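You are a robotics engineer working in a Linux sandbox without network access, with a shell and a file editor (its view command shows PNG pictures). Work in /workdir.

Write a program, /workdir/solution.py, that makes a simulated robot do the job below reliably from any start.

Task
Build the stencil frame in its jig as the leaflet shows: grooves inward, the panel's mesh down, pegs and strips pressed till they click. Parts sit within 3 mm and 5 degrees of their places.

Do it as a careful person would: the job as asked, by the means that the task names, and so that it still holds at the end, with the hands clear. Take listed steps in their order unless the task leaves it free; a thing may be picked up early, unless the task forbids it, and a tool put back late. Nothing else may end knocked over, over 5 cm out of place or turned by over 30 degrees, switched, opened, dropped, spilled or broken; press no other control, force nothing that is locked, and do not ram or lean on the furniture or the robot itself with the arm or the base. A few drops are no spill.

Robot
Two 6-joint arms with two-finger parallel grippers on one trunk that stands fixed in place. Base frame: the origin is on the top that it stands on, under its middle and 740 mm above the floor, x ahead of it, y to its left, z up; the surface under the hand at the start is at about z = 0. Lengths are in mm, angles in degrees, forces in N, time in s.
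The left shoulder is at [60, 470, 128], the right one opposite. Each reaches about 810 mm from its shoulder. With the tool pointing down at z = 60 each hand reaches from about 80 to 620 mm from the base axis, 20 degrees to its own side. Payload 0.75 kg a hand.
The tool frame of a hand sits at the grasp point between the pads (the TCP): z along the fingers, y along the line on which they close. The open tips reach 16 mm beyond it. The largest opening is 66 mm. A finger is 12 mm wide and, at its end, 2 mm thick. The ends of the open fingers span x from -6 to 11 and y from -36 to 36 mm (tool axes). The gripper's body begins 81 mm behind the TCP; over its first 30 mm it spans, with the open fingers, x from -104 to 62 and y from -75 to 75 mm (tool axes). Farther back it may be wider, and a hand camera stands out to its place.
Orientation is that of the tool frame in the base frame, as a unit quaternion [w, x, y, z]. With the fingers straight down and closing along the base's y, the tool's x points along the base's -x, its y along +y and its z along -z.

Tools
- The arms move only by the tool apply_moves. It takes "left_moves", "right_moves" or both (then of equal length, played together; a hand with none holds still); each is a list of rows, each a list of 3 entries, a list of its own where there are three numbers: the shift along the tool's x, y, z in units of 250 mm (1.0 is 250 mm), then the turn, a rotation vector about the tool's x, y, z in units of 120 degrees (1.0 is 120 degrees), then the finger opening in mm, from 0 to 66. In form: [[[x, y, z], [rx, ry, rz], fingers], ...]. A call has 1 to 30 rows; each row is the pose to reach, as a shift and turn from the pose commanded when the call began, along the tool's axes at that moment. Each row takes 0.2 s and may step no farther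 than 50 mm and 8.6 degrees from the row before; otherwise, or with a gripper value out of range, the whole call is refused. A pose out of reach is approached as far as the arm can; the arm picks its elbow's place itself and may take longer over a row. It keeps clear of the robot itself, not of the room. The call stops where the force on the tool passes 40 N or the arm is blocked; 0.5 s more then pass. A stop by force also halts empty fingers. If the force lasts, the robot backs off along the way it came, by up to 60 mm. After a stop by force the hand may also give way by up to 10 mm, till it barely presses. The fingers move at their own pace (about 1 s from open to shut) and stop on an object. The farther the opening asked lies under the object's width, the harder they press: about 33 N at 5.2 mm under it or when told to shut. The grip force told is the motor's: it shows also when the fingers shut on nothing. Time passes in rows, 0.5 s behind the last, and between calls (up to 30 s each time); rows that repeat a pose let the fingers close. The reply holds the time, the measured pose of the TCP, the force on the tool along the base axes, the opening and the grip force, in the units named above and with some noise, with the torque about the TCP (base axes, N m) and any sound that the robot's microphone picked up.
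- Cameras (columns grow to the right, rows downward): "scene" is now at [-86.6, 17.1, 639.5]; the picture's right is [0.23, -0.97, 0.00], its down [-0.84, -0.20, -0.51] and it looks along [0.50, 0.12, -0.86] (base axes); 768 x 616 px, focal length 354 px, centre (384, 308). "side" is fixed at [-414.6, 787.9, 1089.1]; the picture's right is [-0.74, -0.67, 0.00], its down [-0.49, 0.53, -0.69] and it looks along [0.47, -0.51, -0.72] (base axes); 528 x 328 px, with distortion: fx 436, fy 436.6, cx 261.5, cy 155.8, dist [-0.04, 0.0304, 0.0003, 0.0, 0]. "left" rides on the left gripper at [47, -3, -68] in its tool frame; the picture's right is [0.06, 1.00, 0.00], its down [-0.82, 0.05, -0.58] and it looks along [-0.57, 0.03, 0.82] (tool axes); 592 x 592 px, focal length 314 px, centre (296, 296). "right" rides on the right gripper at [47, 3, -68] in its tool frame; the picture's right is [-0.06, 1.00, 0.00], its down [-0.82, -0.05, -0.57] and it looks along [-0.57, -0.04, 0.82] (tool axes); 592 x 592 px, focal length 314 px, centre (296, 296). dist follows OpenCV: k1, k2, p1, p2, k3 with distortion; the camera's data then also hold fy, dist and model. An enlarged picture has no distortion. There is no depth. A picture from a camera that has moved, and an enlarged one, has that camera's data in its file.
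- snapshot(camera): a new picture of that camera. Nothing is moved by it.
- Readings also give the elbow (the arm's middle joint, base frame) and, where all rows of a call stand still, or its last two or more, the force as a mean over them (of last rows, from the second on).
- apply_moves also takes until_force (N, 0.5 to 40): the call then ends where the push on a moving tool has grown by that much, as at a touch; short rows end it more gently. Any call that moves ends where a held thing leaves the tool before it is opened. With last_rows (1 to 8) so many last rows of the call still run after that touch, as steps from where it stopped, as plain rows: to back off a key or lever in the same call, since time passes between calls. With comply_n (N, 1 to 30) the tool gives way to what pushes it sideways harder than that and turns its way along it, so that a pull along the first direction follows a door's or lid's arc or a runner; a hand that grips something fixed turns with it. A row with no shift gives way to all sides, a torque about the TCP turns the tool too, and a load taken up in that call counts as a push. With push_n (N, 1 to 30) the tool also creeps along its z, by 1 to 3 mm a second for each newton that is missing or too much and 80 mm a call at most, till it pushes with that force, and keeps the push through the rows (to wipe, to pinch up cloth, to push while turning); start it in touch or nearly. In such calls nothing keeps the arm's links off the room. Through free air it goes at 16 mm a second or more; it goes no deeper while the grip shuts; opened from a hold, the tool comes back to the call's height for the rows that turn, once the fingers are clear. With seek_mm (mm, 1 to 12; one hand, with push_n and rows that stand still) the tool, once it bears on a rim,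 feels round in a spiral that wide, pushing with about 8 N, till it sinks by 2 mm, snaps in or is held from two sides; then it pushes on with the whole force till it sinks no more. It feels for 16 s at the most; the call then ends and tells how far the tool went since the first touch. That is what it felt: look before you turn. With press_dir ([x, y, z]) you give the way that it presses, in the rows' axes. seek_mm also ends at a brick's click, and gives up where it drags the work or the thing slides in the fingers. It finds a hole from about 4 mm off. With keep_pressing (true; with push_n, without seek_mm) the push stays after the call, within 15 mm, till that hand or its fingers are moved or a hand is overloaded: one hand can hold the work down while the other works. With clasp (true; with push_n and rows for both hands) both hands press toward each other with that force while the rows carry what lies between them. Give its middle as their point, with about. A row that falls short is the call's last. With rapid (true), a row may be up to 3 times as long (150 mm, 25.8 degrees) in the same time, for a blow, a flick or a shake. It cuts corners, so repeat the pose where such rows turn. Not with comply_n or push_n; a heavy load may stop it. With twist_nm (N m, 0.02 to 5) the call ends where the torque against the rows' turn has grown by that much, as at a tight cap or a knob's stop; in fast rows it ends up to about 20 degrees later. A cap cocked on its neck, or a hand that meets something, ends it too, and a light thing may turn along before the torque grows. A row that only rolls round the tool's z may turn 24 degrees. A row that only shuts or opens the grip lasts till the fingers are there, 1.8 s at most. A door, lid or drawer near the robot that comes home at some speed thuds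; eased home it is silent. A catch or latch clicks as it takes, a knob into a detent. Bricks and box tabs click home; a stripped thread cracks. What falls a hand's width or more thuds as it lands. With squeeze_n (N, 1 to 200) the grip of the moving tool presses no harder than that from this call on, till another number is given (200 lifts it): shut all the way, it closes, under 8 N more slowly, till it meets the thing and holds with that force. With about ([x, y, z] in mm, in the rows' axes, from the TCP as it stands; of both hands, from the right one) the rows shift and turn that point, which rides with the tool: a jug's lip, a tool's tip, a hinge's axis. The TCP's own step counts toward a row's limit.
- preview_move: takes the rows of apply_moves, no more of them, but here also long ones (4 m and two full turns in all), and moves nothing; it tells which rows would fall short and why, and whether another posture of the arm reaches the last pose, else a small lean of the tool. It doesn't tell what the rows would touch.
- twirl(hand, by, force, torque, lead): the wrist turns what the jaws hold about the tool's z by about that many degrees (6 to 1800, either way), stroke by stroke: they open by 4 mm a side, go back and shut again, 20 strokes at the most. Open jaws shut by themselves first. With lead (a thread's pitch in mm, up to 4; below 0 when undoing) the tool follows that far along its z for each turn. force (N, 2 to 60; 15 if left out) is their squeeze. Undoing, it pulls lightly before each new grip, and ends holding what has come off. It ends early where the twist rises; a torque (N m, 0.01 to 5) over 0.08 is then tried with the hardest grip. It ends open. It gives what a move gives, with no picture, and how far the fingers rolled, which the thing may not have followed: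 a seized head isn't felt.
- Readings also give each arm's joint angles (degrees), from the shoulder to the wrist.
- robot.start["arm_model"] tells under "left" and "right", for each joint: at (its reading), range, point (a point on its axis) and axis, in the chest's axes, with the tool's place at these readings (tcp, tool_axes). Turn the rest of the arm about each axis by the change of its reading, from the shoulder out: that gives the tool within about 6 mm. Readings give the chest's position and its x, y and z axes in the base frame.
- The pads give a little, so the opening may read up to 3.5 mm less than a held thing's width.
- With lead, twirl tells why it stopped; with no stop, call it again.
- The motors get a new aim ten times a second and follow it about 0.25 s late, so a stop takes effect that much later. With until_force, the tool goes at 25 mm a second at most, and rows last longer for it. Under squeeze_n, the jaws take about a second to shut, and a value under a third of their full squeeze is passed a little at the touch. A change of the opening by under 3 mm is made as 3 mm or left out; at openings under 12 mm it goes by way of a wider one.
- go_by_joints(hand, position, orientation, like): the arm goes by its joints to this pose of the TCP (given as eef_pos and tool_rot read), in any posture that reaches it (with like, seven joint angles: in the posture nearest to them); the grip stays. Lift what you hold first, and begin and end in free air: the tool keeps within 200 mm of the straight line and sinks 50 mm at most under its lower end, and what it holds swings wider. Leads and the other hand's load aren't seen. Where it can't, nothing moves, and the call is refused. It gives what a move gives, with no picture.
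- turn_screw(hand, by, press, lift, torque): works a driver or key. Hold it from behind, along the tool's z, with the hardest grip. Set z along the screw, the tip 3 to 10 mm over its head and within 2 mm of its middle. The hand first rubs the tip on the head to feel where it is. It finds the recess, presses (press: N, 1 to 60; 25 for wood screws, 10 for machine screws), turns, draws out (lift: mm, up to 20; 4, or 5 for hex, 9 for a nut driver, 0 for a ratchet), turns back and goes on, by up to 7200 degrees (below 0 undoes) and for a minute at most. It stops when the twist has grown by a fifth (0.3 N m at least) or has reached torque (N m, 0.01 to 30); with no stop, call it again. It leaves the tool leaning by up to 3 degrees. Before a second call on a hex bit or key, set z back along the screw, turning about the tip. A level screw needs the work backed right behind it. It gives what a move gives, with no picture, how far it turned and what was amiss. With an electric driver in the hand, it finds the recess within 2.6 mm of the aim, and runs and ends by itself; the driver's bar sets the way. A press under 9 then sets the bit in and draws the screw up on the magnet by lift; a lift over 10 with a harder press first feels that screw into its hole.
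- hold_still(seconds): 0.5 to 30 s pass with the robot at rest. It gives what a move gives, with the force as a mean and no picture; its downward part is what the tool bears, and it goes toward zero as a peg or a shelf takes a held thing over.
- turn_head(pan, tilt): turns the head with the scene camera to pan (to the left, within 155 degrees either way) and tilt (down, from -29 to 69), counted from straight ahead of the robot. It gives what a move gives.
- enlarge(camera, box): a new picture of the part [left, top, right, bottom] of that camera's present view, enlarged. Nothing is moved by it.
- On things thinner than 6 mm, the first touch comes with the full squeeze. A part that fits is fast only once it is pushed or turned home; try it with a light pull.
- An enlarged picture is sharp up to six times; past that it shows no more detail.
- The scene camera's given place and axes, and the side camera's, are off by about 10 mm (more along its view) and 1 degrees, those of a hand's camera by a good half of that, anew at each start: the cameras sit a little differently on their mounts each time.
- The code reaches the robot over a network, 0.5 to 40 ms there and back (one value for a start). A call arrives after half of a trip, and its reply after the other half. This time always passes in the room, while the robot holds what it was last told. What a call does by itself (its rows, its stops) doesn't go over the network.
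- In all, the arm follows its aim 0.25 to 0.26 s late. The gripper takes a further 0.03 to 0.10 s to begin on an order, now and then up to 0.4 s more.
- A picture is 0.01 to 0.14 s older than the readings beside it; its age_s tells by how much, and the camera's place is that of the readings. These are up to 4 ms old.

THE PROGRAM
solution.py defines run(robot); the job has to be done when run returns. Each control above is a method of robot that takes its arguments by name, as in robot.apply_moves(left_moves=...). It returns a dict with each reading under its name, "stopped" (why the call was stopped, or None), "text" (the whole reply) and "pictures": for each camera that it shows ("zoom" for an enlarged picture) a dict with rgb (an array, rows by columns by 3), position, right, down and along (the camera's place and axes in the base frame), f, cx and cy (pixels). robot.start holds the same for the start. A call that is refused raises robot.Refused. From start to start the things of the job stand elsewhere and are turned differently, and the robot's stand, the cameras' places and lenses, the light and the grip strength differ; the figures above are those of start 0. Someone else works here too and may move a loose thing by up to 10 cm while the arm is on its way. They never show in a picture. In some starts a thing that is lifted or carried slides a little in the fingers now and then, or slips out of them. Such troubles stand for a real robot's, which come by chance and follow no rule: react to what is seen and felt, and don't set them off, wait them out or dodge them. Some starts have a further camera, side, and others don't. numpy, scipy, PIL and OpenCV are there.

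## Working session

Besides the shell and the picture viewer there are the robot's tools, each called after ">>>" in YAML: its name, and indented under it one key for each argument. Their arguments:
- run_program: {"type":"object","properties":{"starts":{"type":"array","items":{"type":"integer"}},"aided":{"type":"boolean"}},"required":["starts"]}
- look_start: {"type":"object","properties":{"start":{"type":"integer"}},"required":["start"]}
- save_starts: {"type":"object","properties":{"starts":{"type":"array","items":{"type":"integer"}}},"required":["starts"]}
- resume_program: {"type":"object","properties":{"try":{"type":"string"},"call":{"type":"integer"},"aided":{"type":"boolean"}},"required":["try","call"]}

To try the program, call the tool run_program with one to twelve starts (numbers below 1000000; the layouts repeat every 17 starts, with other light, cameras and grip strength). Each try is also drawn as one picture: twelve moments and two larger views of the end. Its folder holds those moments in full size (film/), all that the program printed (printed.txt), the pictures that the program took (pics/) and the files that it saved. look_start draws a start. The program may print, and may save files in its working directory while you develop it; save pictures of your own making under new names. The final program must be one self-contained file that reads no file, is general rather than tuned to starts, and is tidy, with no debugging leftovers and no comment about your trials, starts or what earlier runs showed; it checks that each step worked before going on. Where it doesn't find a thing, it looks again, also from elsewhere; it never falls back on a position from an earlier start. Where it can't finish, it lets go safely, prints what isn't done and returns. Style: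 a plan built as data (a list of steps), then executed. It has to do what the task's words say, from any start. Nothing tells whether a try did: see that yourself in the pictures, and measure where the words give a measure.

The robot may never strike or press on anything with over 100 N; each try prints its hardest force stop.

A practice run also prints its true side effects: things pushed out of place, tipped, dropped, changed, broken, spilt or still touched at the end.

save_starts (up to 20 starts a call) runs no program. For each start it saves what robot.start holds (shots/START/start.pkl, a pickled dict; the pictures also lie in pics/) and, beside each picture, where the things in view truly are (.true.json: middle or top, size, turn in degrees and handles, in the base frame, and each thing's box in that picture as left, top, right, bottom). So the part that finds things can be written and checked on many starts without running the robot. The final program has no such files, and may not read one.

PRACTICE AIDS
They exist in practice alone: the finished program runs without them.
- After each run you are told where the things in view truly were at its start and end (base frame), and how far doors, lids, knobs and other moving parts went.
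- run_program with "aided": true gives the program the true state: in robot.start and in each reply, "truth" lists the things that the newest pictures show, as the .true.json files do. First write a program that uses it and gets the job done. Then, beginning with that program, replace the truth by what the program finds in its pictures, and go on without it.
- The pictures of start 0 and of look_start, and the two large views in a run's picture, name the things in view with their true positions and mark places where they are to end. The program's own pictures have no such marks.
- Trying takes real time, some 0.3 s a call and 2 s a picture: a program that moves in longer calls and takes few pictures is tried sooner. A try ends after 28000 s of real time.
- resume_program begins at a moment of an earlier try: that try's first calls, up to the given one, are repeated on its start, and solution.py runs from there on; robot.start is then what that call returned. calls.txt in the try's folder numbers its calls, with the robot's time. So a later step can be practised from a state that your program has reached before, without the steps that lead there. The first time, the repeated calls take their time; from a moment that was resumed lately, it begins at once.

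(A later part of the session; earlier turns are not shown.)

```bash
cd /workdir && cat src/l_cell.py
```

```text
# ---------------------------------------------------------------- the robot and what it knows

IN_ITS_PLACE = {False: (3, 3, 0.2, 0.2, 0.2, 2), True: (1, 1, 4, 2, 2, 1)}      # how far off a large and a small part may be
ON_THE_LEVEL = (1, 1, 0, 0, 0, 1)       # the shifts and turns that keep a part lying flat


class Cell:
    """Both hands, the head camera and all that is known about the table."""

    def __init__(self, robot):
        self.robot = robot
        self.hands = [Hand(robot, name) for name in ('left', 'right')]
        self.parts = []
        self.phantoms = []          # parts that were not found again from close by
        self.mishaps = []           # where things went wrong
        self.base = None            # the poses of the robot's base and of its head camera in the jig's frame
        self.head = None
        self.overview = None        # the head's latest view of the table
        self.calibrated = []
        self.jammed = False         # whether the last part would not go in
        self.inspected = False
        self.rng = np.random.default_rng(1)

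    def other(self, hand):
        return self.hands[hand is self.hands[0]]

    # -- what is where

    def lying(self, but=None):
        return [p for p in self.parts if p is not but and all(p is not h.held for h in self.hands)]

    def loose(self, kind=None):
        return [p for p in self.lying() if p.place is None and kind in (None, p.kind)]

    def seated(self, kind=None):
        return [p for p in self.parts if p.place is not None and kind in (None, p.kind)]

    def bars(self, but=None):
        return [p for p in self.seated() if p is not but and p.kind in BARS]

    def fast(self, part):
        """Whether a part has clicked, or is held by one that has."""
        return part.place is not None and any(p.home and (p is part or part.kind not in SMALL and part.touches(p, 3)) for p in self.parts)

    def stray_bar(self, tolerance):
        """The bar that is farthest from its place, if that is too far and no peg holds it."""
        offsets = {p: off_place(p.shape, p.pose, PLACES[p.kind][p.place])[0] for p in self.bars() if not self.fast(p)}
        say('    bars', [round(float(x), 1) for x in offsets.values()])
        return max((p for p in offsets if offsets[p] > tolerance), key=offsets.get, default=None)

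    def unseat(self, part):
        """Counts a part as loose again, and with it those that rest on it."""
        for above in self.seated():
            if ORDER.index(above.kind) > ORDER.index(part.kind) and above.touches(part, 3) and not self.fast(above):
                self.unseat(above)
        part.place = None

    def doubt(self, part):
        """Forgets a part that may have been seen in error."""
        self.parts.remove(part)
        self.phantoms.append(part)

    def credible(self, part):
        """Whether a part is well seen, and neither at the foot of an arm nor where two were seen in error."""
        return (part.score > SURE[part.kind] and not around(part.pose[:3, 3] * (1, 1, 0), [(PEDESTALS, self.base)], 4)
                and sum(p.kind == part.kind and part.overlaps(p) for p in self.phantoms) < 2)

    def bears_out(self, seen, part):
        """Whether what has been seen can be a part."""
        return seen.score > SURE[part.kind] and not any(seen.overlaps(p) for p in self.lying(part))

    def bodies(self, but=None):
        return self.scenery + [p.body for p in self.lying(but)]

    def room(self, but=None):
        return Room(self.fixed.plus(p.body for p in self.lying(but)), self.posts)

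    def ground(self, but=None):
        """What loose parts may lie on."""
        bodies = [p.body for p in self.lying(but) if p.place is not None or p.kind not in SMALL]
        return Terrain().plus(self.station + bodies).grown(-3)

    def mishaps_near(self, part):
        return sum(norm(point - part.pose[:3, 3]) < 20 for point in self.mishaps)

    # -- getting about

    @staticmethod
    def parked(hand):
        return hand.nominal.joints(pose(rot_z(15 * hand.side) @ DOWN, (311, 537 * hand.side, 300)))

    def beside(self, hand):
        """The other hand's forearm, gripper and load."""
        other = self.other(hand)
        elbow, wrist, tool = other.arm.chain(other.q)
        load = [(other.held.shape, tool @ inverse(other.grip))] if other.held else []
        return [(FOREARM_SHAPE, pose(least_turn(UP, wrist - elbow), elbow))] + other.gripper() + load

    def draw_back(self, hand, rest=0):
        """Takes a hand back along its fingers, as far as its joints and the tall things let it."""
        path = np.array([hand.q, *itertools.takewhile(lambda q: joint_room(q) > -5, hand.line(hand.tool @ back(STAND_BACK), 13))])
        beside = self.room().for_arm(hand.arm, path, hand.opening)[1]
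        hand.follow(path[np.cumprod(beside >= min(beside[0], 0)) > 0], rest)

    def travel(self, hand, goal, rest=0):
        """Takes a hand to a posture, clear of the table, the other hand and its load; higher if it meets something."""
        if joint_room(goal) < -3:
            raise Trouble(f'the {hand.name} arm cannot reach there')
        detours = [hand.nominal.joints(pose(rot_z(-50 * hand.side) @ DOWN, (280, 230 * hand.side, 280))), self.parked(hand)]
        for least_lift in (0, 35, 70):
            hand.make_sure()
            rows = route(hand, goal, self.room(), self.beside(hand), detours, least_lift)
            if rows is None:
                way_out = into_the_open(hand, self.room(), self.beside(hand), self.rng)
                say('    OPEN', hand.name, len(way_out))
                if not way_out or not hand.follow(way_out):
                    break
                rows = route(hand, goal, self.room(), self.beside(hand), detours, least_lift)
            if rows is None:
                break
            if hand.follow(rows, rest) and np.abs(hand.q - goal).max() < 4:
                return hand.make_sure()
            hand.sure = False
        raise Trouble(f'the {hand.name} arm found no clear way')

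    def park(self, hand):
        """Takes a hand out of the way; the other one first, if that bars it."""
        try:
            if np.abs(hand.q - self.parked(hand)).max() > 4:
                self.travel(hand, self.parked(hand))
        except Trouble:
            for each in (self.other(hand), hand):
                self.travel(each, self.parked(each))

    def outlooks(self, hand, marks, nearest, farthest, upward=0.0):
        """Postures, well over the table, whose camera has one of some marks in the middle of its view or so far up in it."""
        room, reach = self.room(), self.rng.uniform(nearest, farthest, 1500)
        tools = np.array([pose(turn(np.r_[self.rng.normal(0, 24, 2), 0]) @ rot_z(self.rng.uniform(0, 360)) @ DOWN) for _ in reach])
        cameras = tools @ hand.arm.mount
        sight = cameras[:, :3, :3] @ unit((0, -upward, 1))
        tools = shifted(tools, self.rng.choice(marks, len(reach)) - cameras[:, :3, 3] - sight * reach[:, None])
        postures = hand.arm.joints(tools)
        good = np.flatnonzero((joint_room(postures) > 8) & (sight[:, 2] < -0.6))
        good = good[(room.for_fingers(tools[good], WIDE, 45) > 55) & (room.for_arm(hand.arm, postures[good], WIDE).min(0) > 65)
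                    & (room.wider(45).clearance(carry(tools[good], PALM_SKIN)) > 40)]
        return postures[good], reach[good], -sight[good, 2]

    # -- looking over the table

    def head_picture(self):
        """An enlarged picture of the part of the head camera's view that shows the table."""
        low, high = np.clip([self.table_pixels.min(0), self.table_pixels.max(0)], 0, self.head_size)
        counts = np.ceil((high - low) / self.head_size * 3.6).astype(int)
        tile = np.ceil(self.head_size * ((high - low + 4 * counts) / counts / self.head_size).max())
        xs, ys = (np.linspace(a, b - side, n).clip(0, size - side) for a, b, side, n, size in zip(low, high, tile, counts, self.head_size))
        boxes = [np.r_[x, y, (x, y) + tile].astype(int).tolist() for y in ys for x in xs]
        return stitched([self.robot.enlarge(camera='scene', box=box)['pictures']['zoom'] for box in boxes])

    def head_view(self):
        for hand in self.hands:
            self.park(hand)
        view = View(self.head_picture(), self.head, tint=self.head_tint)
        self.follow_jig(view)
        return view

    def stand(self, base, board, table):
        """Takes note of where the robot, the board and the table's backdrop stand in the jig's frame."""
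        self.station = STATION[:2] + [(RACKS, board), (BOARD, board)]
        self.scenery = self.station[:3] + [(BACKDROP, table), (PEDESTALS, base)]
        self.fixed = Terrain().plus(self.station)
        self.posts = [(BACKDROP, table), (POLE, base)] + [(KEEP_OUT, base @ pose(at=SHOULDER * (1, h.side, 0))) for h in self.hands]
        for hand in self.hands:
            hand.arm = Arm(hand.side, base, hand.arm.errors)
        self.base, self.board, self.table = base, board, table

    def follow_jig(self, view):
        """The jig can slide on the board, and the board on the table; in the jig's frame, all else then moves."""
        jig, board, parts = self.station[:2], self.station[2:], [p.body for p in self.lying()]
        move, board_move = inverse(slid(view, jig, board + parts)), slid(view, board, jig + parts)
        for part in self.loose():
            if not JIG.covers(part.pose[:3, 3]):
                on_board = BOARD.covers(carry(inverse(self.board), part.pose[:3, 3]))
                part.pose = move @ (board_move if on_board else ORIGIN) @ part.pose
        view.camera = self.head = move @ self.head
        self.stand(move @ self.base, move @ board_move @ self.board, move @ self.table)
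        for hand in self.calibrated:
            hand.sightings = [(q, move @ camera, covariance) for q, camera, covariance in hand.sightings]
            hand.arm = calibrated(hand.arm, hand.sightings)

    def find_jig(self):
        """Takes the arms out of the view, and finds the jig and the parts."""
        for hand in self.hands:
            hand.anchor(self.parked(hand))
        for pan, tilt in ((0, 52), (0, 44), (20, 52), (-20, 52)):
            self.robot.turn_head(pan=pan, tilt=tilt)
            whole = View(self.robot.snapshot(camera='scene')['pictures']['scene'])
            self.head_size = whole.size
            self.table_pixels = whole.pixels([(x, y, 20) for x, y in ((40, 430), (200, 660), (750, 660)) for y in (y, -y)])
            picture = self.head_picture()
            station = find_station(picture)
            if station:
                break
        else:
            raise Trouble('the jig is not to be seen')
        base, camera = station
        self.head_tint = colour_cast([View(picture, camera)])
        self.head = fit_camera(View(picture, camera, tint=self.head_tint), STATION, [], 1.5)[0]
        self.stand(base, ORIGIN, ORIGIN)
        self.survey(View(picture, self.head, tint=self.head_tint))

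    def seen_again(self, part, view):
        """The pose at which a view shows a part, if that is about where it is thought to be."""
        bodies = self.bodies(part)
        if part.place is None:
            ground = self.ground(part)
            again = or_freely(rated(part.kind, part.pose, [view], bodies, 2, ground), part.pose, [view], bodies, 2, ground)
        else:
            again = rated(part.kind, part.pose, [view], bodies, 2, sigma=IN_ITS_PLACE[part.kind in SMALL])
        say('    there', part.kind, part.place, again.score, gap(part.pose, again.pose))
        return again.pose if again.score > 0.8 * SURE[part.kind] and norm(gap(again.pose, part.pose)[:3]) < 5.5 else None

    def open_places(self, kind):
        """The places for a kind of part that are empty and ready for it."""
        ready = all(len(self.seated(k)) == KIT[k] for k in MADE_BY[kind])
        return [i for i in range(KIT[kind]) if ready and all(p.place != i for p in self.seated(kind))]

    def take_in(self, part):
        """Adds a part that has been found; as seated, if it lies in a place."""
        for index, turned in itertools.product(self.open_places(part.kind), alike(part.kind)):
            place = PLACES[part.kind][index] @ turned
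            aside, height = off_place(part.shape, part.pose, place)
            if part.pose[2, 2] > 0.996 and (aside < 4.5 and height < 10 if part.kind in SMALL else aside < 2.5 and height < 3.5):
                part.place = index
                part.pose = nudged(place, gap(place, part.pose) * ((1, 1, 1, 0, 0, 0) if part.kind in SMALL else ON_THE_LEVEL))
                break
        self.parts.append(part)

    def seek(self, view, kinds):
        """Adds the parts of some kinds that a view shows in their places or elsewhere."""
        for kind, index in [(k, i) for k in kinds if k in SMALL for i in self.open_places(k)]:
            part = rated(kind, shifted(PLACES[kind][index], 3 * UP), [view], self.bodies(), 3, sigma=IN_ITS_PLACE[True])
            if part.score > 0.45 and sum(p.kind == kind for p in self.parts) < KIT[kind] and not any(map(part.overlaps, self.parts)):
                self.take_in(part)
        for part in sorted(search(view, kinds, self.parts, self.ground(), self.scenery, self.credible), key=lambda p: ORDER.index(p.kind)):
            self.take_in(part)

    def survey(self, view):
        """Keeps the parts that a view of the whole table still shows, and seeks the others in it. A stray bar is to be laid anew."""
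        self.overview = view
        unsure = self.loose() + [p for p in self.seated() if p.kind not in SMALL and not self.fast(p)]
        for part, at in [(p, self.seen_again(p, view)) for p in unsure]:
            if at is None:
                self.unseat(part)
                self.parts.remove(part)
            elif part.place is not None:
                part.pose = nudged(part.pose, gap(part.pose, at) * ON_THE_LEVEL)
        if bar := self.stray_bar(1.3 if self.jammed else 2.6):
            self.unseat(bar)
        self.jammed = False
        for kinds in (BARS + ('panel',), ('strip',), ('peg',)):
            self.seek(view, kinds)
        say('  survey', len(self.seated()), [(p.kind, p.pose[:3, 3].round().astype(int).tolist(), round(float(p.score), 2)) for p in self.loose()])

    def examine(self, hand, part):
        """Looks at a doubtful part from three sides, and keeps it as they show it or forgets it. Tells whether it is there."""
        postures = self.outlooks(hand, [part.pose[:3, 3]], 165, 215, 0.3)[0]
        views, hand.asked = [], WIDE
        for index in spread_out((hand.arm.tool(postures) @ hand.arm.mount)[:, :3, 3], 0, 3):
            self.travel(hand, postures[index], 3)
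            views.append(hand.picture())
        self.sight(hand, views, 3)
        bodies, ground, fits = self.bodies(part), self.ground(part), [Part(part.kind, part.pose)]
        for i, view in enumerate(views, 1):
            ending_with_it = views[i:] + views[:i]
            seen = best_of(part.kind, [part.pose] + other_lies(part, view, bodies), ending_with_it, bodies, ground)
            fits.append(or_freely(seen, seen.pose, ending_with_it, bodies, 4, ground))
        seen = max(fits, key=lambda fit: fit.score)
        say('  examine', part.kind, part.pose[:3, 3], gap(part.pose, seen.pose), [round(float(f.score), 2) for f in fits], views and show(fit_pose(part.shape, seen.pose, views, bodies, .3, [.01] * 6)[1]))
        if self.bears_out(seen, part):
            part.pose = seen.pose
        else:
            self.doubt(part)
        return part in self.parts

    def look_around(self, kind):
        """Seeks a part with the hands' cameras, from over every stretch of the table; first where something last went wrong."""
        spots = carry(self.base, [(x, y, 10) for x in (110, 270, 430, 590) for y in np.linspace(-550, 550, 7)])
        last, known = self.mishaps[-1] if self.mishaps else np.zeros(3), len(self.parts)
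        for spot in spots[np.argsort(norm(spots - last, axis=1))]:
            hand = min(self.hands, key=lambda h: norm(h.arm.foot[:3, 3] - spot))
            postures, _, steepness = self.outlooks(hand, [spot], 230, 290, 0.4)
            if len(postures):
                self.park(self.other(hand))
                hand.asked = WIDE
                self.travel(hand, postures[np.argmin(np.abs(postures - hand.q).max(1) / 400 - steepness)], 3)
                view = hand.picture()
                self.sight(hand, [view], 3)
                self.seek(view, [kind])
                say('  around', spot, len(self.loose(kind)))
                if any([part.place is not None or self.examine(hand, part) for part in self.parts[known:]]):
                    return
        raise Trouble(f'a {kind} is nowhere to be seen')

    # -- calibration

    def calibration_postures(self, hand, count):
        """Postures, as unlike each other as can be, from which the camera sees the jig; the first from afar."""
        marks = np.array([(0, 0, 30), (-hand.side * 110, 70, 30), (-hand.side * 110, -70, 30), (hand.side * 90, 0, 30)])
        postures, reach, steepness = self.outlooks(hand, marks, 190, 340)
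        chosen = list(postures[spread_out(postures / (20, 20, 30, 35, 25, 70), np.argmax(reach + 400 * steepness), count)])
        ordered = [chosen.pop(0)]
        while chosen:
            ordered.append(chosen.pop(np.abs(chosen - ordered[-1]).max(1).argmin()))
        return ordered

    def sight(self, hand, views, reach, afresh=False):
        """Adds what some views show of the station to the hand's calibration, and corrects the views by it."""
        others = [p.body for p in self.lying()]
        for view in views:
            fits = [fit_camera(view, self.station, others, reach)]
            if afresh and support(fits[0][2]) < 0.55:
                view.camera = aimed(view)
                for wider in (2 * reach, reach):
                    fits.append(fit_camera(view, self.station, others, wider))
                    view.camera = fits[-1][0]
            camera, covariance, traces = max(fits, key=lambda fit: support(fit[2]))
            if support(traces) > 0.42 and sum(t.count for t in traces) > 40:
                hand.sightings.append((view.posture, camera, covariance))
        if hand.sightings:
            hand.arm = calibrated(hand.arm, hand.sightings)
        for view in views:
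            view.camera = hand.arm.tool(view.posture) @ hand.arm.mount

    def calibrate(self, hand):
        """Measures how an arm and its camera are really built."""
        views, hand.sightings = [], []
        hand.gauge_mount()
        for q in self.calibration_postures(hand, 9):
            self.travel(hand, q)
            views.append(hand.picture())
        for reach in (8, 6, 4, 2):
            afresh, hand.sightings = len(hand.sightings) < 6, []
            self.sight(hand, views, 8 if afresh else reach, afresh)
            say('  calibrated', hand.name, len(hand.sightings))
        if len(hand.sightings) < 6:
            hand.arm = Arm(hand.side, self.base)
            raise Trouble(f'the {hand.name} camera cannot make out the jig')
        hand.tint = colour_cast(views)
        self.calibrated.append(hand)
        self.park(hand)
```

```bash
cd /workdir && grep -n "TROUBLE\|STEP" runs/029_start142/out.txt | sed -n 1,80p | cut -c1-200; echo; awk '/STEP seat strip 6/,0' runs/029_start142/out.txt | cut -c1-260 | head -90
```

```text
1:STEP find the jig and the parts 0 0.0 109
4:STEP calibrate the left arm 12 5.0 473
9:STEP calibrate the right arm 43 67.7 473
14:STEP seat long bar 1 74 123.7 473
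31:STEP seat long bar 2 114 176.3 473
48:STEP seat long bar 2 150 227.3 473
65:STEP seat short bar 1 178 267.5 473
82:STEP seat short bar 2 207 311.6 473
99:STEP seat peg 1 244 365.6 473
125:STEP press peg 1 till it clicks 299 461.4 473
132:STEP seat peg 2 310 479.5 473
153:STEP press peg 2 till it clicks 356 554.8 473
158:STEP seat peg 3 363 567.1 473
170:TROUBLE seat peg 3 a peg cannot be brought to its place 387 [('fit_part', 2603), ('bring', 2583)]
187:STEP seat peg 3 406 646.0 493
209:STEP press peg 3 till it clicks 450 742.8 493
216:STEP seat peg 4 460 759.1 493
223:TROUBLE seat peg 4 a peg cannot be brought to its place 467 [('fit_part', 2603), ('bring', 2583)]
238:STEP seat peg 4 485 800.9 493
260:STEP press peg 4 till it clicks 530 889.9 493
266:STEP seat panel 1 539 904.7 493
291:STEP seat strip 1 587 965.1 493
306:STEP press strip 1 till it clicks 616 1010.1 493
311:STEP seat strip 2 624 1023.4 493
329:STEP press strip 2 till it clicks 644 1058.0 493
334:STEP seat strip 3 651 1070.5 493
354:STEP press strip 3 till it clicks 677 1114.3 493
359:STEP seat strip 4 684 1126.8 493
373:STEP press strip 4 till it clicks 708 1167.3 493
378:STEP seat strip 5 717 1181.9 493
394:STEP press strip 5 till it clicks 741 1228.0 493
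399:STEP seat strip 6 749 1243.0 493
404:TROUBLE seat strip 6 something is in the way of the fingers 754 [('fit_part', 2598), ('pick_up', 2387), ('reach_for', 2324)]
410:STEP seat strip 6 765 1260.5 493
415:TROUBLE seat strip 6 something is in the way of the fingers 769 [('fit_part', 2598), ('pick_up', 2387), ('reach_for', 2324)]
421:STEP seat strip 6 780 1273.1 493
426:TROUBLE seat strip 6 something is in the way of the fingers 784 [('fit_part', 2598), ('pick_up', 2387), ('reach_for', 2324)]
432:STEP seat strip 6 795 1285.6 493
437:TROUBLE seat strip 6 something is in the way of the fingers 800 [('fit_part', 2598), ('pick_up', 2387), ('reach_for', 2324)]
443:STEP seat strip 6 812 1305.2 493
463:STEP press strip 6 till it clicks 834 1344.2 493
469:STEP clear the hands and look the frame over 842 1358.0 493

STEP seat strip 6 749 1243.0 493
  pick strip [ 229.52 -232.4     8.2 ] tilt 2.27 cost 18.11 [('right', 23.0, 37.0, 34)]
    lying strip [-0.24  0.66  0.52  3.47  2.16  0.53] 0.77 #94@752
  SHORT 754 [ 23.59  -3.62 143.34  14.41  70.31  48.53]
    reach inf [-0.02  3.75  7.05 -0.16  0.08 -0.19]
TROUBLE seat strip 6 something is in the way of the fingers 754 [('fit_part', 2598), ('pick_up', 2387), ('reach_for', 2324)]
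    slid 1 0.78 [ 0.02 -0.33  0.01]
    slid 1 0.83 [ 0.08 -0.02  0.  ]
    there strip None 0.89 [ 0.32 -0.61 -0.68 -3.4  -2.12 -0.53]
    bars []
  survey 14 [('strip', [229, -232, 9], 0.89)]
STEP seat strip 6 765 1260.5 493
  pick strip [ 229.28 -231.74    8.72] tilt 6.21 cost 20.16 [('right', 23.0, 37.0, 19)]
    lying strip [ 0.35  0.33 -0.93  1.96 -0.22  0.12] 0.87 #95@767
  SHORT 769 [ 37.4  -13.1  145.2    3.88  66.47  66.63]
    reach inf [-1.2   4.64 16.21 -0.21 -0.37  0.21]
TROUBLE seat strip 6 something is in the way of the fingers 769 [('fit_part', 2598), ('pick_up', 2387), ('reach_for', 2324)]
    slid 1 0.78 [ 0.02 -0.36  0.01]
    slid 1 0.83 [ 0.08 -0.02  0.  ]
    there strip None 0.89 [-0.25 -1.07  0.65 -5.39 -1.78 -0.71]
    bars []
  survey 14 [('strip', [230, -231, 8], 0.89)]
STEP seat strip 6 780 1273.1 493
  pick strip [ 229.62 -231.41    7.79] tilt 7.68 cost 23.87 [('right', 23.0, 37.0, 29)]
    lying strip [ 0.02 -0.7  -0.08 -2.42  0.04 -0.35] 0.84 #96@782
  SHORT 784 [ 23.    -3.81 143.02  14.11  71.23  48.53]
    reach inf [ 1.46  4.93 10.67 -0.05  0.13 -0.16]
TROUBLE seat strip 6 something is in the way of the fingers 784 [('fit_part', 2598), ('pick_up', 2387), ('reach_for', 2324)]
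    slid 1 0.78 [ 0.02 -0.36  0.01]
    slid 1 0.83 [ 0.09 -0.02  0.  ]
    there strip None 0.89 [-0.01 -0.24  0.3  -3.03 -2.04 -0.3 ]
    bars []
  survey 14 [('strip', [230, -232, 8], 0.89)]
STEP seat strip 6 795 1285.6 493
  pick strip [ 229.64 -232.11    7.71] tilt 5.75 cost 21.04 [('right', 23.0, 37.0, 20)]
    lying strip [-0.01  0.46  0.51 -1.5  -1.11  0.04] 0.73 #97@798
  SHORT 800 [  37.13   -9.47  144.77    5.77   66.85 -114.38]
    reach inf [ 0.    3.63  9.78 -0.08 -0.16  0.07]
TROUBLE seat strip 6 something is in the way of the fingers 800 [('fit_part', 2598), ('pick_up', 2387), ('reach_for', 2324)]
    slid 1 0.78 [ 0.02 -0.33  0.01]
    slid 1 0.83 [ 0.09 -0.04  0.01]
    there strip None 0.89 [-0.07 -0.71 -0.1  -1.41 -0.75 -0.35]
    bars []
  survey 14 [('strip', [230, -232, 8], 0.89)]
STEP seat strip 6 812 1305.2 493
  pick strip [ 229.63 -231.65    8.22] tilt 3.9 cost 21.63 [('right', 23.0, 37.0, 22)]
    lying strip [-0.24  0.23 -0.24  0.44  0.08 -0.06] 0.89 #98@815
    reach 0.83 [-0.55  0.08  0.83  0.52  0.51  0.03]
    close 23.0 22.6 33.2
    fit [-0.39  0.58  1.34  5.56 -0.24  0.68] [(67, 0.92)] cam 0.0 rest 0 0.0 #99@821
  plan right 1.6 -0.4 5 [('right', 22.6, 16)]
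    helper 207.19
    fit [ 0.85  0.25 -1.13  1.62 -1.14  0.68] [(68, 0.95), (192, 0.36)] cam 0.18 rest 254 0.72 #100@826
    fit [ 0.53  0.16 -0.75  2.15 -0.9   1.07] [(220, 0.29), (208, 0.29)] cam 0.2 rest 258 0.73 #101@826
    fit [-0.34  0.91  0.6   9.29 -1.12  3.14] [(73, 0.96), (194, 0.45)] cam 0.55 rest 249 0.72 #102@826
    fit [-1.09 -0.24  0.34 -2.07 -8.    0.83] [(63, 0.66), (201, 0.19)] cam 0.81 rest 246 0.77 #103@826
    fit [ 0.22 -0.31 -0.21 -2.69 11.41 -0.9 ] [(68, 0.92), (196, 0.26)] cam 0.88 rest 220 0.85 #104@826
    fit [-4.01  0.11 -0.03  2.58 -6.61  2.49] [(64, 0.6), (203, 0.13)] cam 0.44 rest 253 0.72 #105@826
    fit [ 3.97 -1.07 -2.24 -4.31  7.08  2.19] [(92, 0.52), (169, 0.13)] cam 0.62 rest 255 0.73 #106@826
    bars []
    hover 0.97 [-0.27  0.4   0.02  0.28 -0.29 -0.18]
    enter -5.82 [-0.33 -0.62  3.18 -0.18 -0.69 -0.36] [-0.21 -0.63]
    fit [ 0.84 -1.02 -1.41 -5.96  0.75 -2.01] [(68, 0.95), (114, 0.71)] cam 0.06 rest 216 0.67 #107@832
    level 3.26
STEP press strip 6 till it clicks 834 1344.2 493
    push right 5 [ 0.87 -1.67  6.02] [-1.6, -3.0, 11.3] False
    push right 9 [ 0.88 -1.6   5.88] [9.8, 14.7, 22.3] False
  HEARD 840 snap
    push right 13 [ 1.35 -1.47  5.06] [-6.7, -9.3, 16.7] True
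    pressed True 1.06
STEP clear the hands and look the frame over 842 1358.0 493
    slid 1 0.76 [ 0.04 -0.24  0.01]
    slid 1 0.83 [ 0.09 -0.03  0.01]
    there long bar 1 0.61 [ 0.15 -0.56 -0.01  0.02 -0.09  0.42]
    there long bar 0 0.96 [ 0.31 -0.49 -0.05  0.    0.03  0.01]
    there short bar 0 0.88 [ 0.72  0.2  -0.03 -0.04  0.06  0.06]
    there short bar 1 0.81 [ 0.58 -1.47  0.09  0.19 -0.15 -0.37]
    there panel 0 0.82 [ 0.18 -0.97 -0.14  0.01  0.1   0.06]
    there strip 0 0.83 [ 0.58  0.66 -0.15  1.17  0.71  0.64]
    there strip 5 0.92 [ 0.7  -0.4  -0.16  0.42 -0.89 -0.39]
    there strip 4 0.82 [ 0.63 -0.18  0.91  0.24  0.52  0.18]
    there strip 1 0.85 [ 0.2   0.43 -1.29  0.78  0.38  0.49]
    there strip 2 0.93 [ 0.11  0.48 -0.35  0.95 -0.52 -0.37]
    there strip 3 0.9 [ 0.26  0.43 -2.24  0.58 -0.21  0.19]
END calls 852 clock 1365.2 wall 1629.45 cpu 91.88 MB 493
```

```bash
cd /workdir && cat src/m_plan.py src/k_grasp.py
```

```text
# ---------------------------------------------------------------- where the parts go, and by which hands

LET_GO = {'long bar': 1.3, 'short bar': 1.3, 'peg': 5, 'panel': 10, 'strip': 3}     # height over its place at which a part is left


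def free_places(cell, kind):
    return [i for i in cell.open_places(kind) if not any(Part(kind, PLACES[kind][i]).overlaps(p) for p in cell.loose())]


def seating(cell, kind, hand, grips, widths, room, leeway=0):
    """For each free place and each grip, the cost of setting the part down there and the opening to let it go."""
    return {i: standing(hand, shifted(PLACES[kind][i], LET_GO[kind] * UP) @ grips, widths, room, leeway) for i in free_places(cell, kind)}


def finishing(cell, kind, room):
    """For each hand and grasp, the least cost of seating a part."""
    grasps, out = GRASPS[kind], {}
    for hand in cell.hands:
        costs = [costs for costs, _ in seating(cell, kind, hand, grasps.grips, grasps.widths, room).values()]
        out[hand] = grasps.best_alike(np.min(costs + [np.inf + grasps.costs], 0))
    return out


def attitudes(cell, part):
    """The poses by which a part may be taken, with their costs: a tilted strip rights itself between the pads."""
    at = part.pose
    if part.kind == 'peg':
        axis = at[:3, 2]
        level = unit(np.cross(UP if abs(axis[2]) < 0.9 else X, axis))
        return [(pose(np.c_[np.cross(level, axis), level, axis], at[:3, 3]), 0)]
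    racked = at[2, 2] > 0.9 and norm(carry(inverse(cell.board), at[:3, 3])[:2] - RACK_SLOTS, axis=1).min() < 6
    rolls = (0, 10, -10, 20, -20) if part.kind == 'strip' and not racked else (0,)
    return [(at @ pose(at=4.5 * Z) @ pose(rot_x(roll)) @ pose(at=-4.5 * Z), abs(roll) / 5) for roll in rolls]


def first_holds(cell, part, leeway=0):
    """The cost, the number of the grasp and the hold for each way of picking a part up; shuffled where that has failed."""
    grasps, room, out = GRASPS[part.kind], cell.room(part), []
    poses, extras = zip(*attitudes(cell, part))
    for hand in cell.hands:
        costs, openings = np.moveaxis([standing(hand, at @ grasps.grips, grasps.widths, room, leeway) for at in poses], 1, 0)
        costs = costs + np.array(extras)[:, None] + grasps.costs + leeway
        costs += cell.mishaps_near(part) * (cell.rng.uniform(0, 2) + cell.rng.uniform(0, 2, len(grasps.costs)))
        out += [(costs[k, i], i, Hold(hand, grasps.grips[i], grasps.widths[i], openings[k, i], poses[k]))
                for i, k in enumerate(costs.argmin(0)) if np.isfinite(costs[k, i])]
    return out if out or leeway else first_holds(cell, part, LEEWAY)


def plan_pick(cell, part, onward):
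    """The first hold on a lying part: one from which it can go on to a place, if that is wanted and possible."""
    room, firsts = cell.room(part), first_holds(cell, part)
    if not firsts:
        raise Trouble(f'there is no way to take a {part.kind}')
    if onward:
        finish = finishing(cell, part.kind, room)
        _, holds = chain_of_holds(part.kind, [(c, finish[hold.hand][i], hold) for c, i, hold in firsts], finish, cell.hands, room)
        say('  pick', part.kind, part.pose[:3, 3], 'tilt', angle_between(part.pose[:3, 2], UP), 'cost', _, [(h.hand.name, float(h.width), float(h.opening), round(angle_between((h.at @ h.grip)[:3, 2], -UP))) for h in holds or ()])
        if holds:
            return holds[0]
    return min(firsts, key=lambda first: first[0])[2]


def covered(cell, part):
    """Whether another part lies on this one."""
    return cell.room(part).terrain.clearance(carry(part.pose, part.shape.skin(5))) < -4 and any(
        other.pose[2, 3] > part.pose[2, 3] + 2 and other.touches(part, 2) for other in cell.loose())


def next_part(cell, kind):
    """The part to take next: any that strays in the jig, else the easiest of a kind, else one that is in its way."""
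    def effort(part):
        return min((cost for cost, _, _ in first_holds(cell, part)), default=np.inf) + 6 * covered(cell, part) + 3 * cell.mishaps_near(part)

    strays = [p for p in cell.loose() if (np.abs(carry(p.pose, p.shape.skin(10))[:, :2]) < (131, 101)).all(1).any()]
    for parts in (strays, cell.loose(kind)):
        efforts = [effort(p) for p in parts]
        if np.isfinite(efforts).any():
            return parts[np.argmin(efforts)]
    nearest = [p for p in cell.loose() if any(p is not w and p.touches(w, 25) for w in cell.loose(kind)) and np.isfinite(effort(p))]
    if not nearest:
        for part in cell.loose(kind):
            cell.doubt(part)
        raise Trouble(f'there is no way to take a {kind}')
    return min(nearest, key=effort)


def resting_place(cell, hand):
    """A pose of the tool, and an opening, at which the part in a hand can be let go just over a bare spot of the table."""
    part, room, rng, count = hand.held, cell.room(), cell.rng, 12000
    turns = np.array([rot_z(yaw) @ RESTING[part.kind][i] @ rot_z(roll * (part.kind == 'peg')) @ hand.grip[:3, :3] for yaw, roll, i
                      in zip(*rng.uniform(0, 360, (2, count)), rng.integers(len(RESTING[part.kind]), size=count))])
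    turns[::2] = Rotation.from_rotvec(rng.normal(0, 0.3, (count // 2, 3))).as_matrix() @ turns[::2]
    tools = np.tile(ORIGIN, (count, 1, 1))
    spots = rng.uniform((130, -150, 0), (600, 550, 0), (count, 3)) * (1, hand.side, 1)
    tools[:, :3, :3], tools[:, :3, 3] = turns, carry(cell.base, spots)
    tools = tools[tools[:, 2, 2] < -0.4]
    skins = carry(tools @ inverse(hand.grip), part.shape.skin(8 if part.kind in SMALL else 20))
    under = room.terrain.clearance(skins)
    lift = np.maximum(1.5 - under, 1 - room.for_fingers(tools, hand.width + 14, 4))
    uneven = [(room.wider(-m).clearance(skins[:, :, None]) - room.wider(m).clearance(skins[:, :, None])).max(1) > 1 for m in (14, 24, 35)]
    bare = ~uneven[0] & (skins[..., 2].min(1) - under < BOARD_TOP + 1)
    tools, fall = shifted(tools, lift[:, None] * UP)[bare], (under + lift)[bare]
    costs, openings = standing(hand, tools, np.full(len(tools), hand.width), room)
    costs += 3 * np.sum(uneven, 0)[bare]
    poses = tools @ inverse(hand.grip)
    costs += fall / 2 + np.array([oddness(part.kind, at) for at in poses]) / 3 + 3 * (poses[:, 2, 2] < 0.9) * (part.kind != 'peg')
    costs[distance_from(room.posts, carry(poses, part.shape.box)) < 70] = np.inf
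    costs += norm(carry(inverse(cell.base), poses[:, :3, 3])[:, :2] - (300, 0), axis=1) / 150
    if not np.isfinite(costs).any():
        raise Trouble(f'there is no room to put a {part.kind} down')
    return tools[costs.argmin()], openings[costs.argmin()]
# ---------------------------------------------------------------- ways of holding the parts

PINCH = np.array([3.5, 0, 11])      # the middle of the pads' ends, in the tool's axes
TIP_ROOM = 0.7                      # what is to stay free under the fingers
LEEWAY = 2.5                        # what may be missing from the usual margins where nothing better is to be had
X, Y, Z = np.eye(3)


def bar_pinches(reach):
    places = list(itertools.product(range(-reach, reach + 1, 25), (1, -1)))
    return ([((x, 0, -side), Y, -side * Z, 45, 34, abs(x) / 50) for x, side in places]
            + [((x, 0, 6 * side), Y, -side * Z, 0, 34, 5 + abs(x) / 25) for x, side in places]
            + [((x, -1.25 - 1.25 * side, 11 * side), Y, -side * Z, 0, 31.5 - 2.5 * side, 9 + abs(x) / 25) for x, side in places]
            + [((x, 8 * side, 0), Z, -side * Y, 45, 20, 1 + abs(x) / 50) for x, side in places])


# Where the pads meet, the axis they close along, the way they come, how far that may lean, width, cost.
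PINCHES = {
    'long bar': bar_pinches(75),
    'short bar': bar_pinches(50),
    'panel': [((x, 64.25, 7), Y, -Z, 45, 10.5, abs(x) / 50) for x in (-60, -30, 0, 30, 60)]
    + [((94.25, y, 7), X, -Z, 45, 10.5, 1 + abs(y) / 50) for y in (-30, 0, 30)],
    'peg': [((0, 0, 9.5), Y, -Z, 120, 18, 0), ((0, 0, -8), Y, Z, 120, 7.8, 0.3), ((2, 0, -7), Y, -X, 30, 7.8, 1.5),
            ((10, 0, 9), Z, -X, 0, 12, 3.2), ((1, 0, 0), Z, -X, 0, 30, 2.5)],
    'strip': [((x, 0, z), Y, -Z, 60, 23, abs(x) / 30 + (z - 5.5) / 2) for x in (-22, -11, 0, 11, 22) for z in (5.5, 7.5)]
    + [((x, 0, 1.5), Y, Z, 60, 23, 0.5 + abs(x) / 30) for x in (-22, 0, 22)]
    + [((x, 0, -5.5), Y, Z, 45, 5.2, 1 + abs(x) / 30) for x in (-18, 0, 18)]
    + [((x, 10, 4.5), Z, -Y, 30, 8, 1 + abs(x) / 30) for x in (-22, -11, 0, 11, 22)]}
SYMMETRY = {'long bar': 1, 'short bar': 1, 'panel': 2, 'strip': 2, 'peg': 24}       # turns about z that change nothing


def alike(kind):
    return np.array([pose(rot_z(360 * i / SYMMETRY[kind])) for i in range(SYMMETRY[kind])])


def grippers_apart(tools, opening, other_opening):
    """The room between a gripper at each of some poses and another one at the origin; palms count as larger."""
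    room = apart(tools, opening, [(PALM, ORIGIN)]).min(0) - 8
    fingers, palm = apart(tools, opening, [(fingers_at(round(other_opening) * 10), ORIGIN)])
    return np.min([room, fingers, palm - 8], 0)


class Grasps:
    """The tool's poses in a part's frame by which it can be held; those that its symmetry makes alike are adjacent."""

    def __init__(self, kind):
        shape, rows = SHAPES[kind], []
        for place, axis, way, lean, width, cost in PINCHES[kind]:
            for angle, spin in itertools.product(range(-lean, lean + 1, 15), (0,) if kind == 'peg' and lean > 90 else (0, 180)):
                grip = pose(np.c_[np.cross(axis, way), axis, way] @ rot_y(angle) @ rot_z(spin), place) @ pose(at=-PINCH)
                skin = carry(inverse(grip), shape.skin(4))
                if PALM.distance(skin).min() > 8 and fingers_at(round(width) * 10 + 60).distance(skin).min() > 0.9:
                    rows += [(turned @ grip, width, cost) for turned in alike(kind)]
        self.kind = kind
        self.grips, self.widths, self.costs = (np.array(column) for column in zip(*rows))

    def hold(self, hand, index):
        return Hold(hand, self.grips[index], self.widths[index], self.widths[index] + TAKING_ROOM, None)

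    def best_alike(self, costs):
        copies = SYMMETRY[self.kind]
        return np.repeat(costs.reshape(-1, copies).min(1), copies)


GRASPS = {kind: Grasps(kind) for kind in KIT}


def strain(arm, tools, leeway=0):
    """A cost for coming near the limits of the joints, at some poses and on the way there."""
    spare = np.minimum(joint_room(arm.joints(tools)), joint_room(arm.joints(tools @ back(STAND_BACK))) + 3)
    return np.where(spare > 5 - leeway, 10 / np.clip(spare, 2, 25), np.inf)


def standing(hand, tools, widths, room, leeway=0):
    """The cost of having the gripper at each of some poses near the table, and how far it may open there."""
    costs = strain(hand.arm, tools, leeway) + 5 * (1 + tools[:, 2, 2])
    costs[(tools[:, 2, 2] > -0.4 + leeway / 50) | (joint_room(hand.arm.joints(shifted(tools, 35 * UP))) < 1 - leeway)] = np.inf
    crowding, openings = np.full(len(tools), np.inf), np.zeros(len(tools))
    for width in np.unique(widths):
        index = np.flatnonzero(np.isfinite(costs) & (widths == width))
        index = index[room.for_fingers(tools[index], width, 1) > TIP_ROOM - leeway]
        over, beside = room.for_arm(hand.arm, hand.arm.joints(tools[index]), width + 14)
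        beside = np.minimum(beside, room.for_arm(hand.arm, hand.arm.joints(tools[index] @ back(STAND_BACK)), width + 14)[1] + 3)
        costs[index] += np.where(np.minimum(over, beside) > 5 - leeway, 15 / np.clip(over, 2, 30) + 10 * ramp(beside, 30, 8), np.inf)
        for side, margin, penalty in ((7, 4, 0), (5, 2, 1), (3.5, 1, 3)):
            height = room.for_fingers(tools[index], width + 2 * side, margin)
            cost = penalty + 1.5 / np.clip(height, TIP_ROOM, 3) + np.maximum(TIP_ROOM - height, 0)
            better = (height > TIP_ROOM - leeway) & (cost < crowding[index])
            crowding[index[better]], openings[index[better]] = cost[better], width + 2 * side
            index = index[height <= TIP_ROOM]
    return costs + crowding, openings


def shortfall(room, tool, *openings):
    """How much higher than at some pose a tool has to be for its fingers to touch nothing."""
    return np.clip(TIP_ROOM - min(room.for_fingers(tool, opening, 1) for opening in openings), 0, LEEWAY)


def arms_apart(hand, postures, other, other_postures):
    """The distance between the middle lines of both forearms and wrists."""
    def line(arm, q):
        elbow, wrist, tool = arm.chain(q)
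        palm = tool[..., :3, 3] - 110 * tool[..., :3, 2]
        return np.stack([elbow + (wrist - elbow) * s for s in (0, 0.25, 0.5, 0.75, 1)] + [palm], -2)
    return norm(line(hand.arm, postures)[..., None, :] - line(other.arm, other_postures)[..., None, :, :], axis=-1).min((-1, -2))


@functools.lru_cache(maxsize=None)
def meeting_poses():
    """Poses for a part between the hands, low over the mat, in the base's frame."""
    rng = np.random.default_rng(2)
    turns = np.vstack([Rotation.random(4000, rng).as_matrix(),
                       [turn(np.r_[rng.normal(0, 12, 2), 0]) @ rot_z(rng.uniform(0, 360)) for _ in range(1500)]])
    return np.array([pose(rot, rng.uniform((170, -70, 90), (330, 70, 230))) for rot in turns])


def meeting(kind, giver, grip, taker, next_grip, room):
    """The best pose at which one hand can take a part from the other, or None."""
    poses = giver.arm.base @ meeting_poses()
    costs = meeting_poses()[:, :3, 3] @ (0.008, 0, 0.015) + (1 - poses[:, 2, 2]) * {'panel': 12, 'peg': 0}.get(kind, 1)
    for hand, at in ((giver, grip), (taker, next_grip)):
        tools = poses @ at
        costs = costs + 2 * strain(hand.arm, tools) + 2 * (1 + tools[:, 2, 2]) ** 2
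    for at in poses[np.argsort(costs)[:min(np.isfinite(costs).sum(), 60)]]:
        first, second = (hand.arm.joints(at @ g @ np.array([ORIGIN, back(STAND_BACK)])) for hand, g in ((giver, grip), (taker, next_grip)))
        if (min(room.for_arm(giver.arm, first, WIDE).min(), room.for_arm(taker.arm, second, WIDE).min(),
                room.wider(12).clearance(carry(at, SHAPES[kind].skin(10)))) > 35
                and arms_apart(giver, first[0], taker, second[0]) > 115):
            return at
    return None


Hold = collections.namedtuple('Hold', 'hand grip width opening at')     # at: the part's pose when it is taken
HAND_OVER = 3.0     # the cost of passing a part to the other hand
TAKING_ROOM = 12    # how much wider than the part the fingers open for it


def wrists_apart(grips, next_grips):
    return norm((grips @ back(110))[..., :3, 3] - (next_grips @ back(110))[..., :3, 3], axis=-1)


def passing(grips, widths, next_grips, next_widths, least=2.5):
    """For pairs of grips, the cost of passing a part from the first to the second."""
    seen, wrists = inverse(grips) @ next_grips, wrists_apart(grips, next_grips)
    widths, next_widths = np.broadcast_arrays(widths, next_widths)
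    room = np.where(wrists > 120 + 4 * least, np.inf, 0)
    for a, b in set(zip(widths, next_widths)):
        for mine, theirs, stand in ((a, b + TAKING_ROOM, 0), (a + TAKING_ROOM, b, 0), (a, b + TAKING_ROOM, 25)):
            live = (room > least) & (widths == a) & (next_widths == b)
            tools = seen[live] @ back(stand)
            room[live] = np.min([room[live], grippers_apart(tools, theirs, mine), grippers_apart(inverse(tools), mine, theirs)], 0)
    return np.where(room > least, HAND_OVER + 6 / np.clip(room, 2, 12) + ramp(wrists, 180, 130), np.inf)


def two_holds(grasps, starts, taker, finish, limit):
    """Chains of holds in which the other hand takes the part and seats it, the cheapest first."""
    grips, widths = np.array([h.grip for _, h in starts]), np.array([h.width for _, h in starts])
    costs = np.array([c for c, _ in starts])[:, None] + finish + grasps.costs
    costs[wrists_apart(grips[:, None], grasps.grips) < 130] = np.inf
    order = np.argsort(costs, axis=None)[:min((costs < limit - HAND_OVER).sum(), 6000)]
    for first in range(0, len(order), 400):
        a, b = np.unravel_index(order[first:first + 400], costs.shape)
        totals = costs[a, b] + passing(grips[a], widths[a], grasps.grips[b], grasps.widths[b])
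        for k in np.argsort(totals)[:min((totals < limit).sum(), 25)]:
            yield totals[k], [starts[a[k]][1], grasps.hold(taker, b[k])]


def three_holds(grasps, starts, helper, finish, limit):
    """Chains of holds in which the other hand takes the part and gives it back, the cheapest first."""
    def row(grip, width):
        return passing(grip, width, grasps.grips, grasps.widths) + grasps.costs / 2

    ends = finish + grasps.costs
    if starts[0][0] + ends.min() + 2 * HAND_OVER + 1 < limit:
        lasts = np.argsort(ends[::SYMMETRY[grasps.kind]])[:5] * SYMMETRY[grasps.kind]
        firsts = starts[:2] + list({h.width: (c, h) for c, h in starts[:1:-1]}.values())
        onward = grasps.best_alike(np.min([row(grasps.grips[i], grasps.widths[i]) + ends[i] for i in lasts], 0))
        totals = np.array([c + row(h.grip, h.width) + onward for c, h in firsts])
        for k in np.argsort(totals, axis=None)[:min((totals < limit).sum(), 25)]:
            a, b = np.unravel_index(k, totals.shape)
            yield totals[a, b], [firsts[a][1], grasps.hold(helper, b)]


def chain_of_holds(kind, starts, finish, hands, room):
    """The cost of the cheapest way to a place from one of some first holds, and its first one or two holds.

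    starts lists a cost, the cost of seating from there and a hold; finish has that cost for each hand and grasp.
    """
    best = min(((cost + seating, [hold]) for cost, seating, hold in starts), key=lambda way: way[0], default=(np.inf, None))
    best = best if np.isfinite(best[0]) else (np.inf, None)
    for chains, (giver, taker) in itertools.product((two_holds, three_holds), (hands, hands[::-1])):
        own = sorted(((cost, hold) for cost, _, hold in starts if hold.hand is giver), key=lambda start: start[0])
        for total, (first, second) in chains(GRASPS[kind], own, taker, finish[taker if chains is two_holds else giver], best[0]) if own else ():
            at = meeting(kind, giver, first.grip, taker, second.grip, room)
            if at is not None:
                best = total, [first, second._replace(at=at)]
                break
    return best
```

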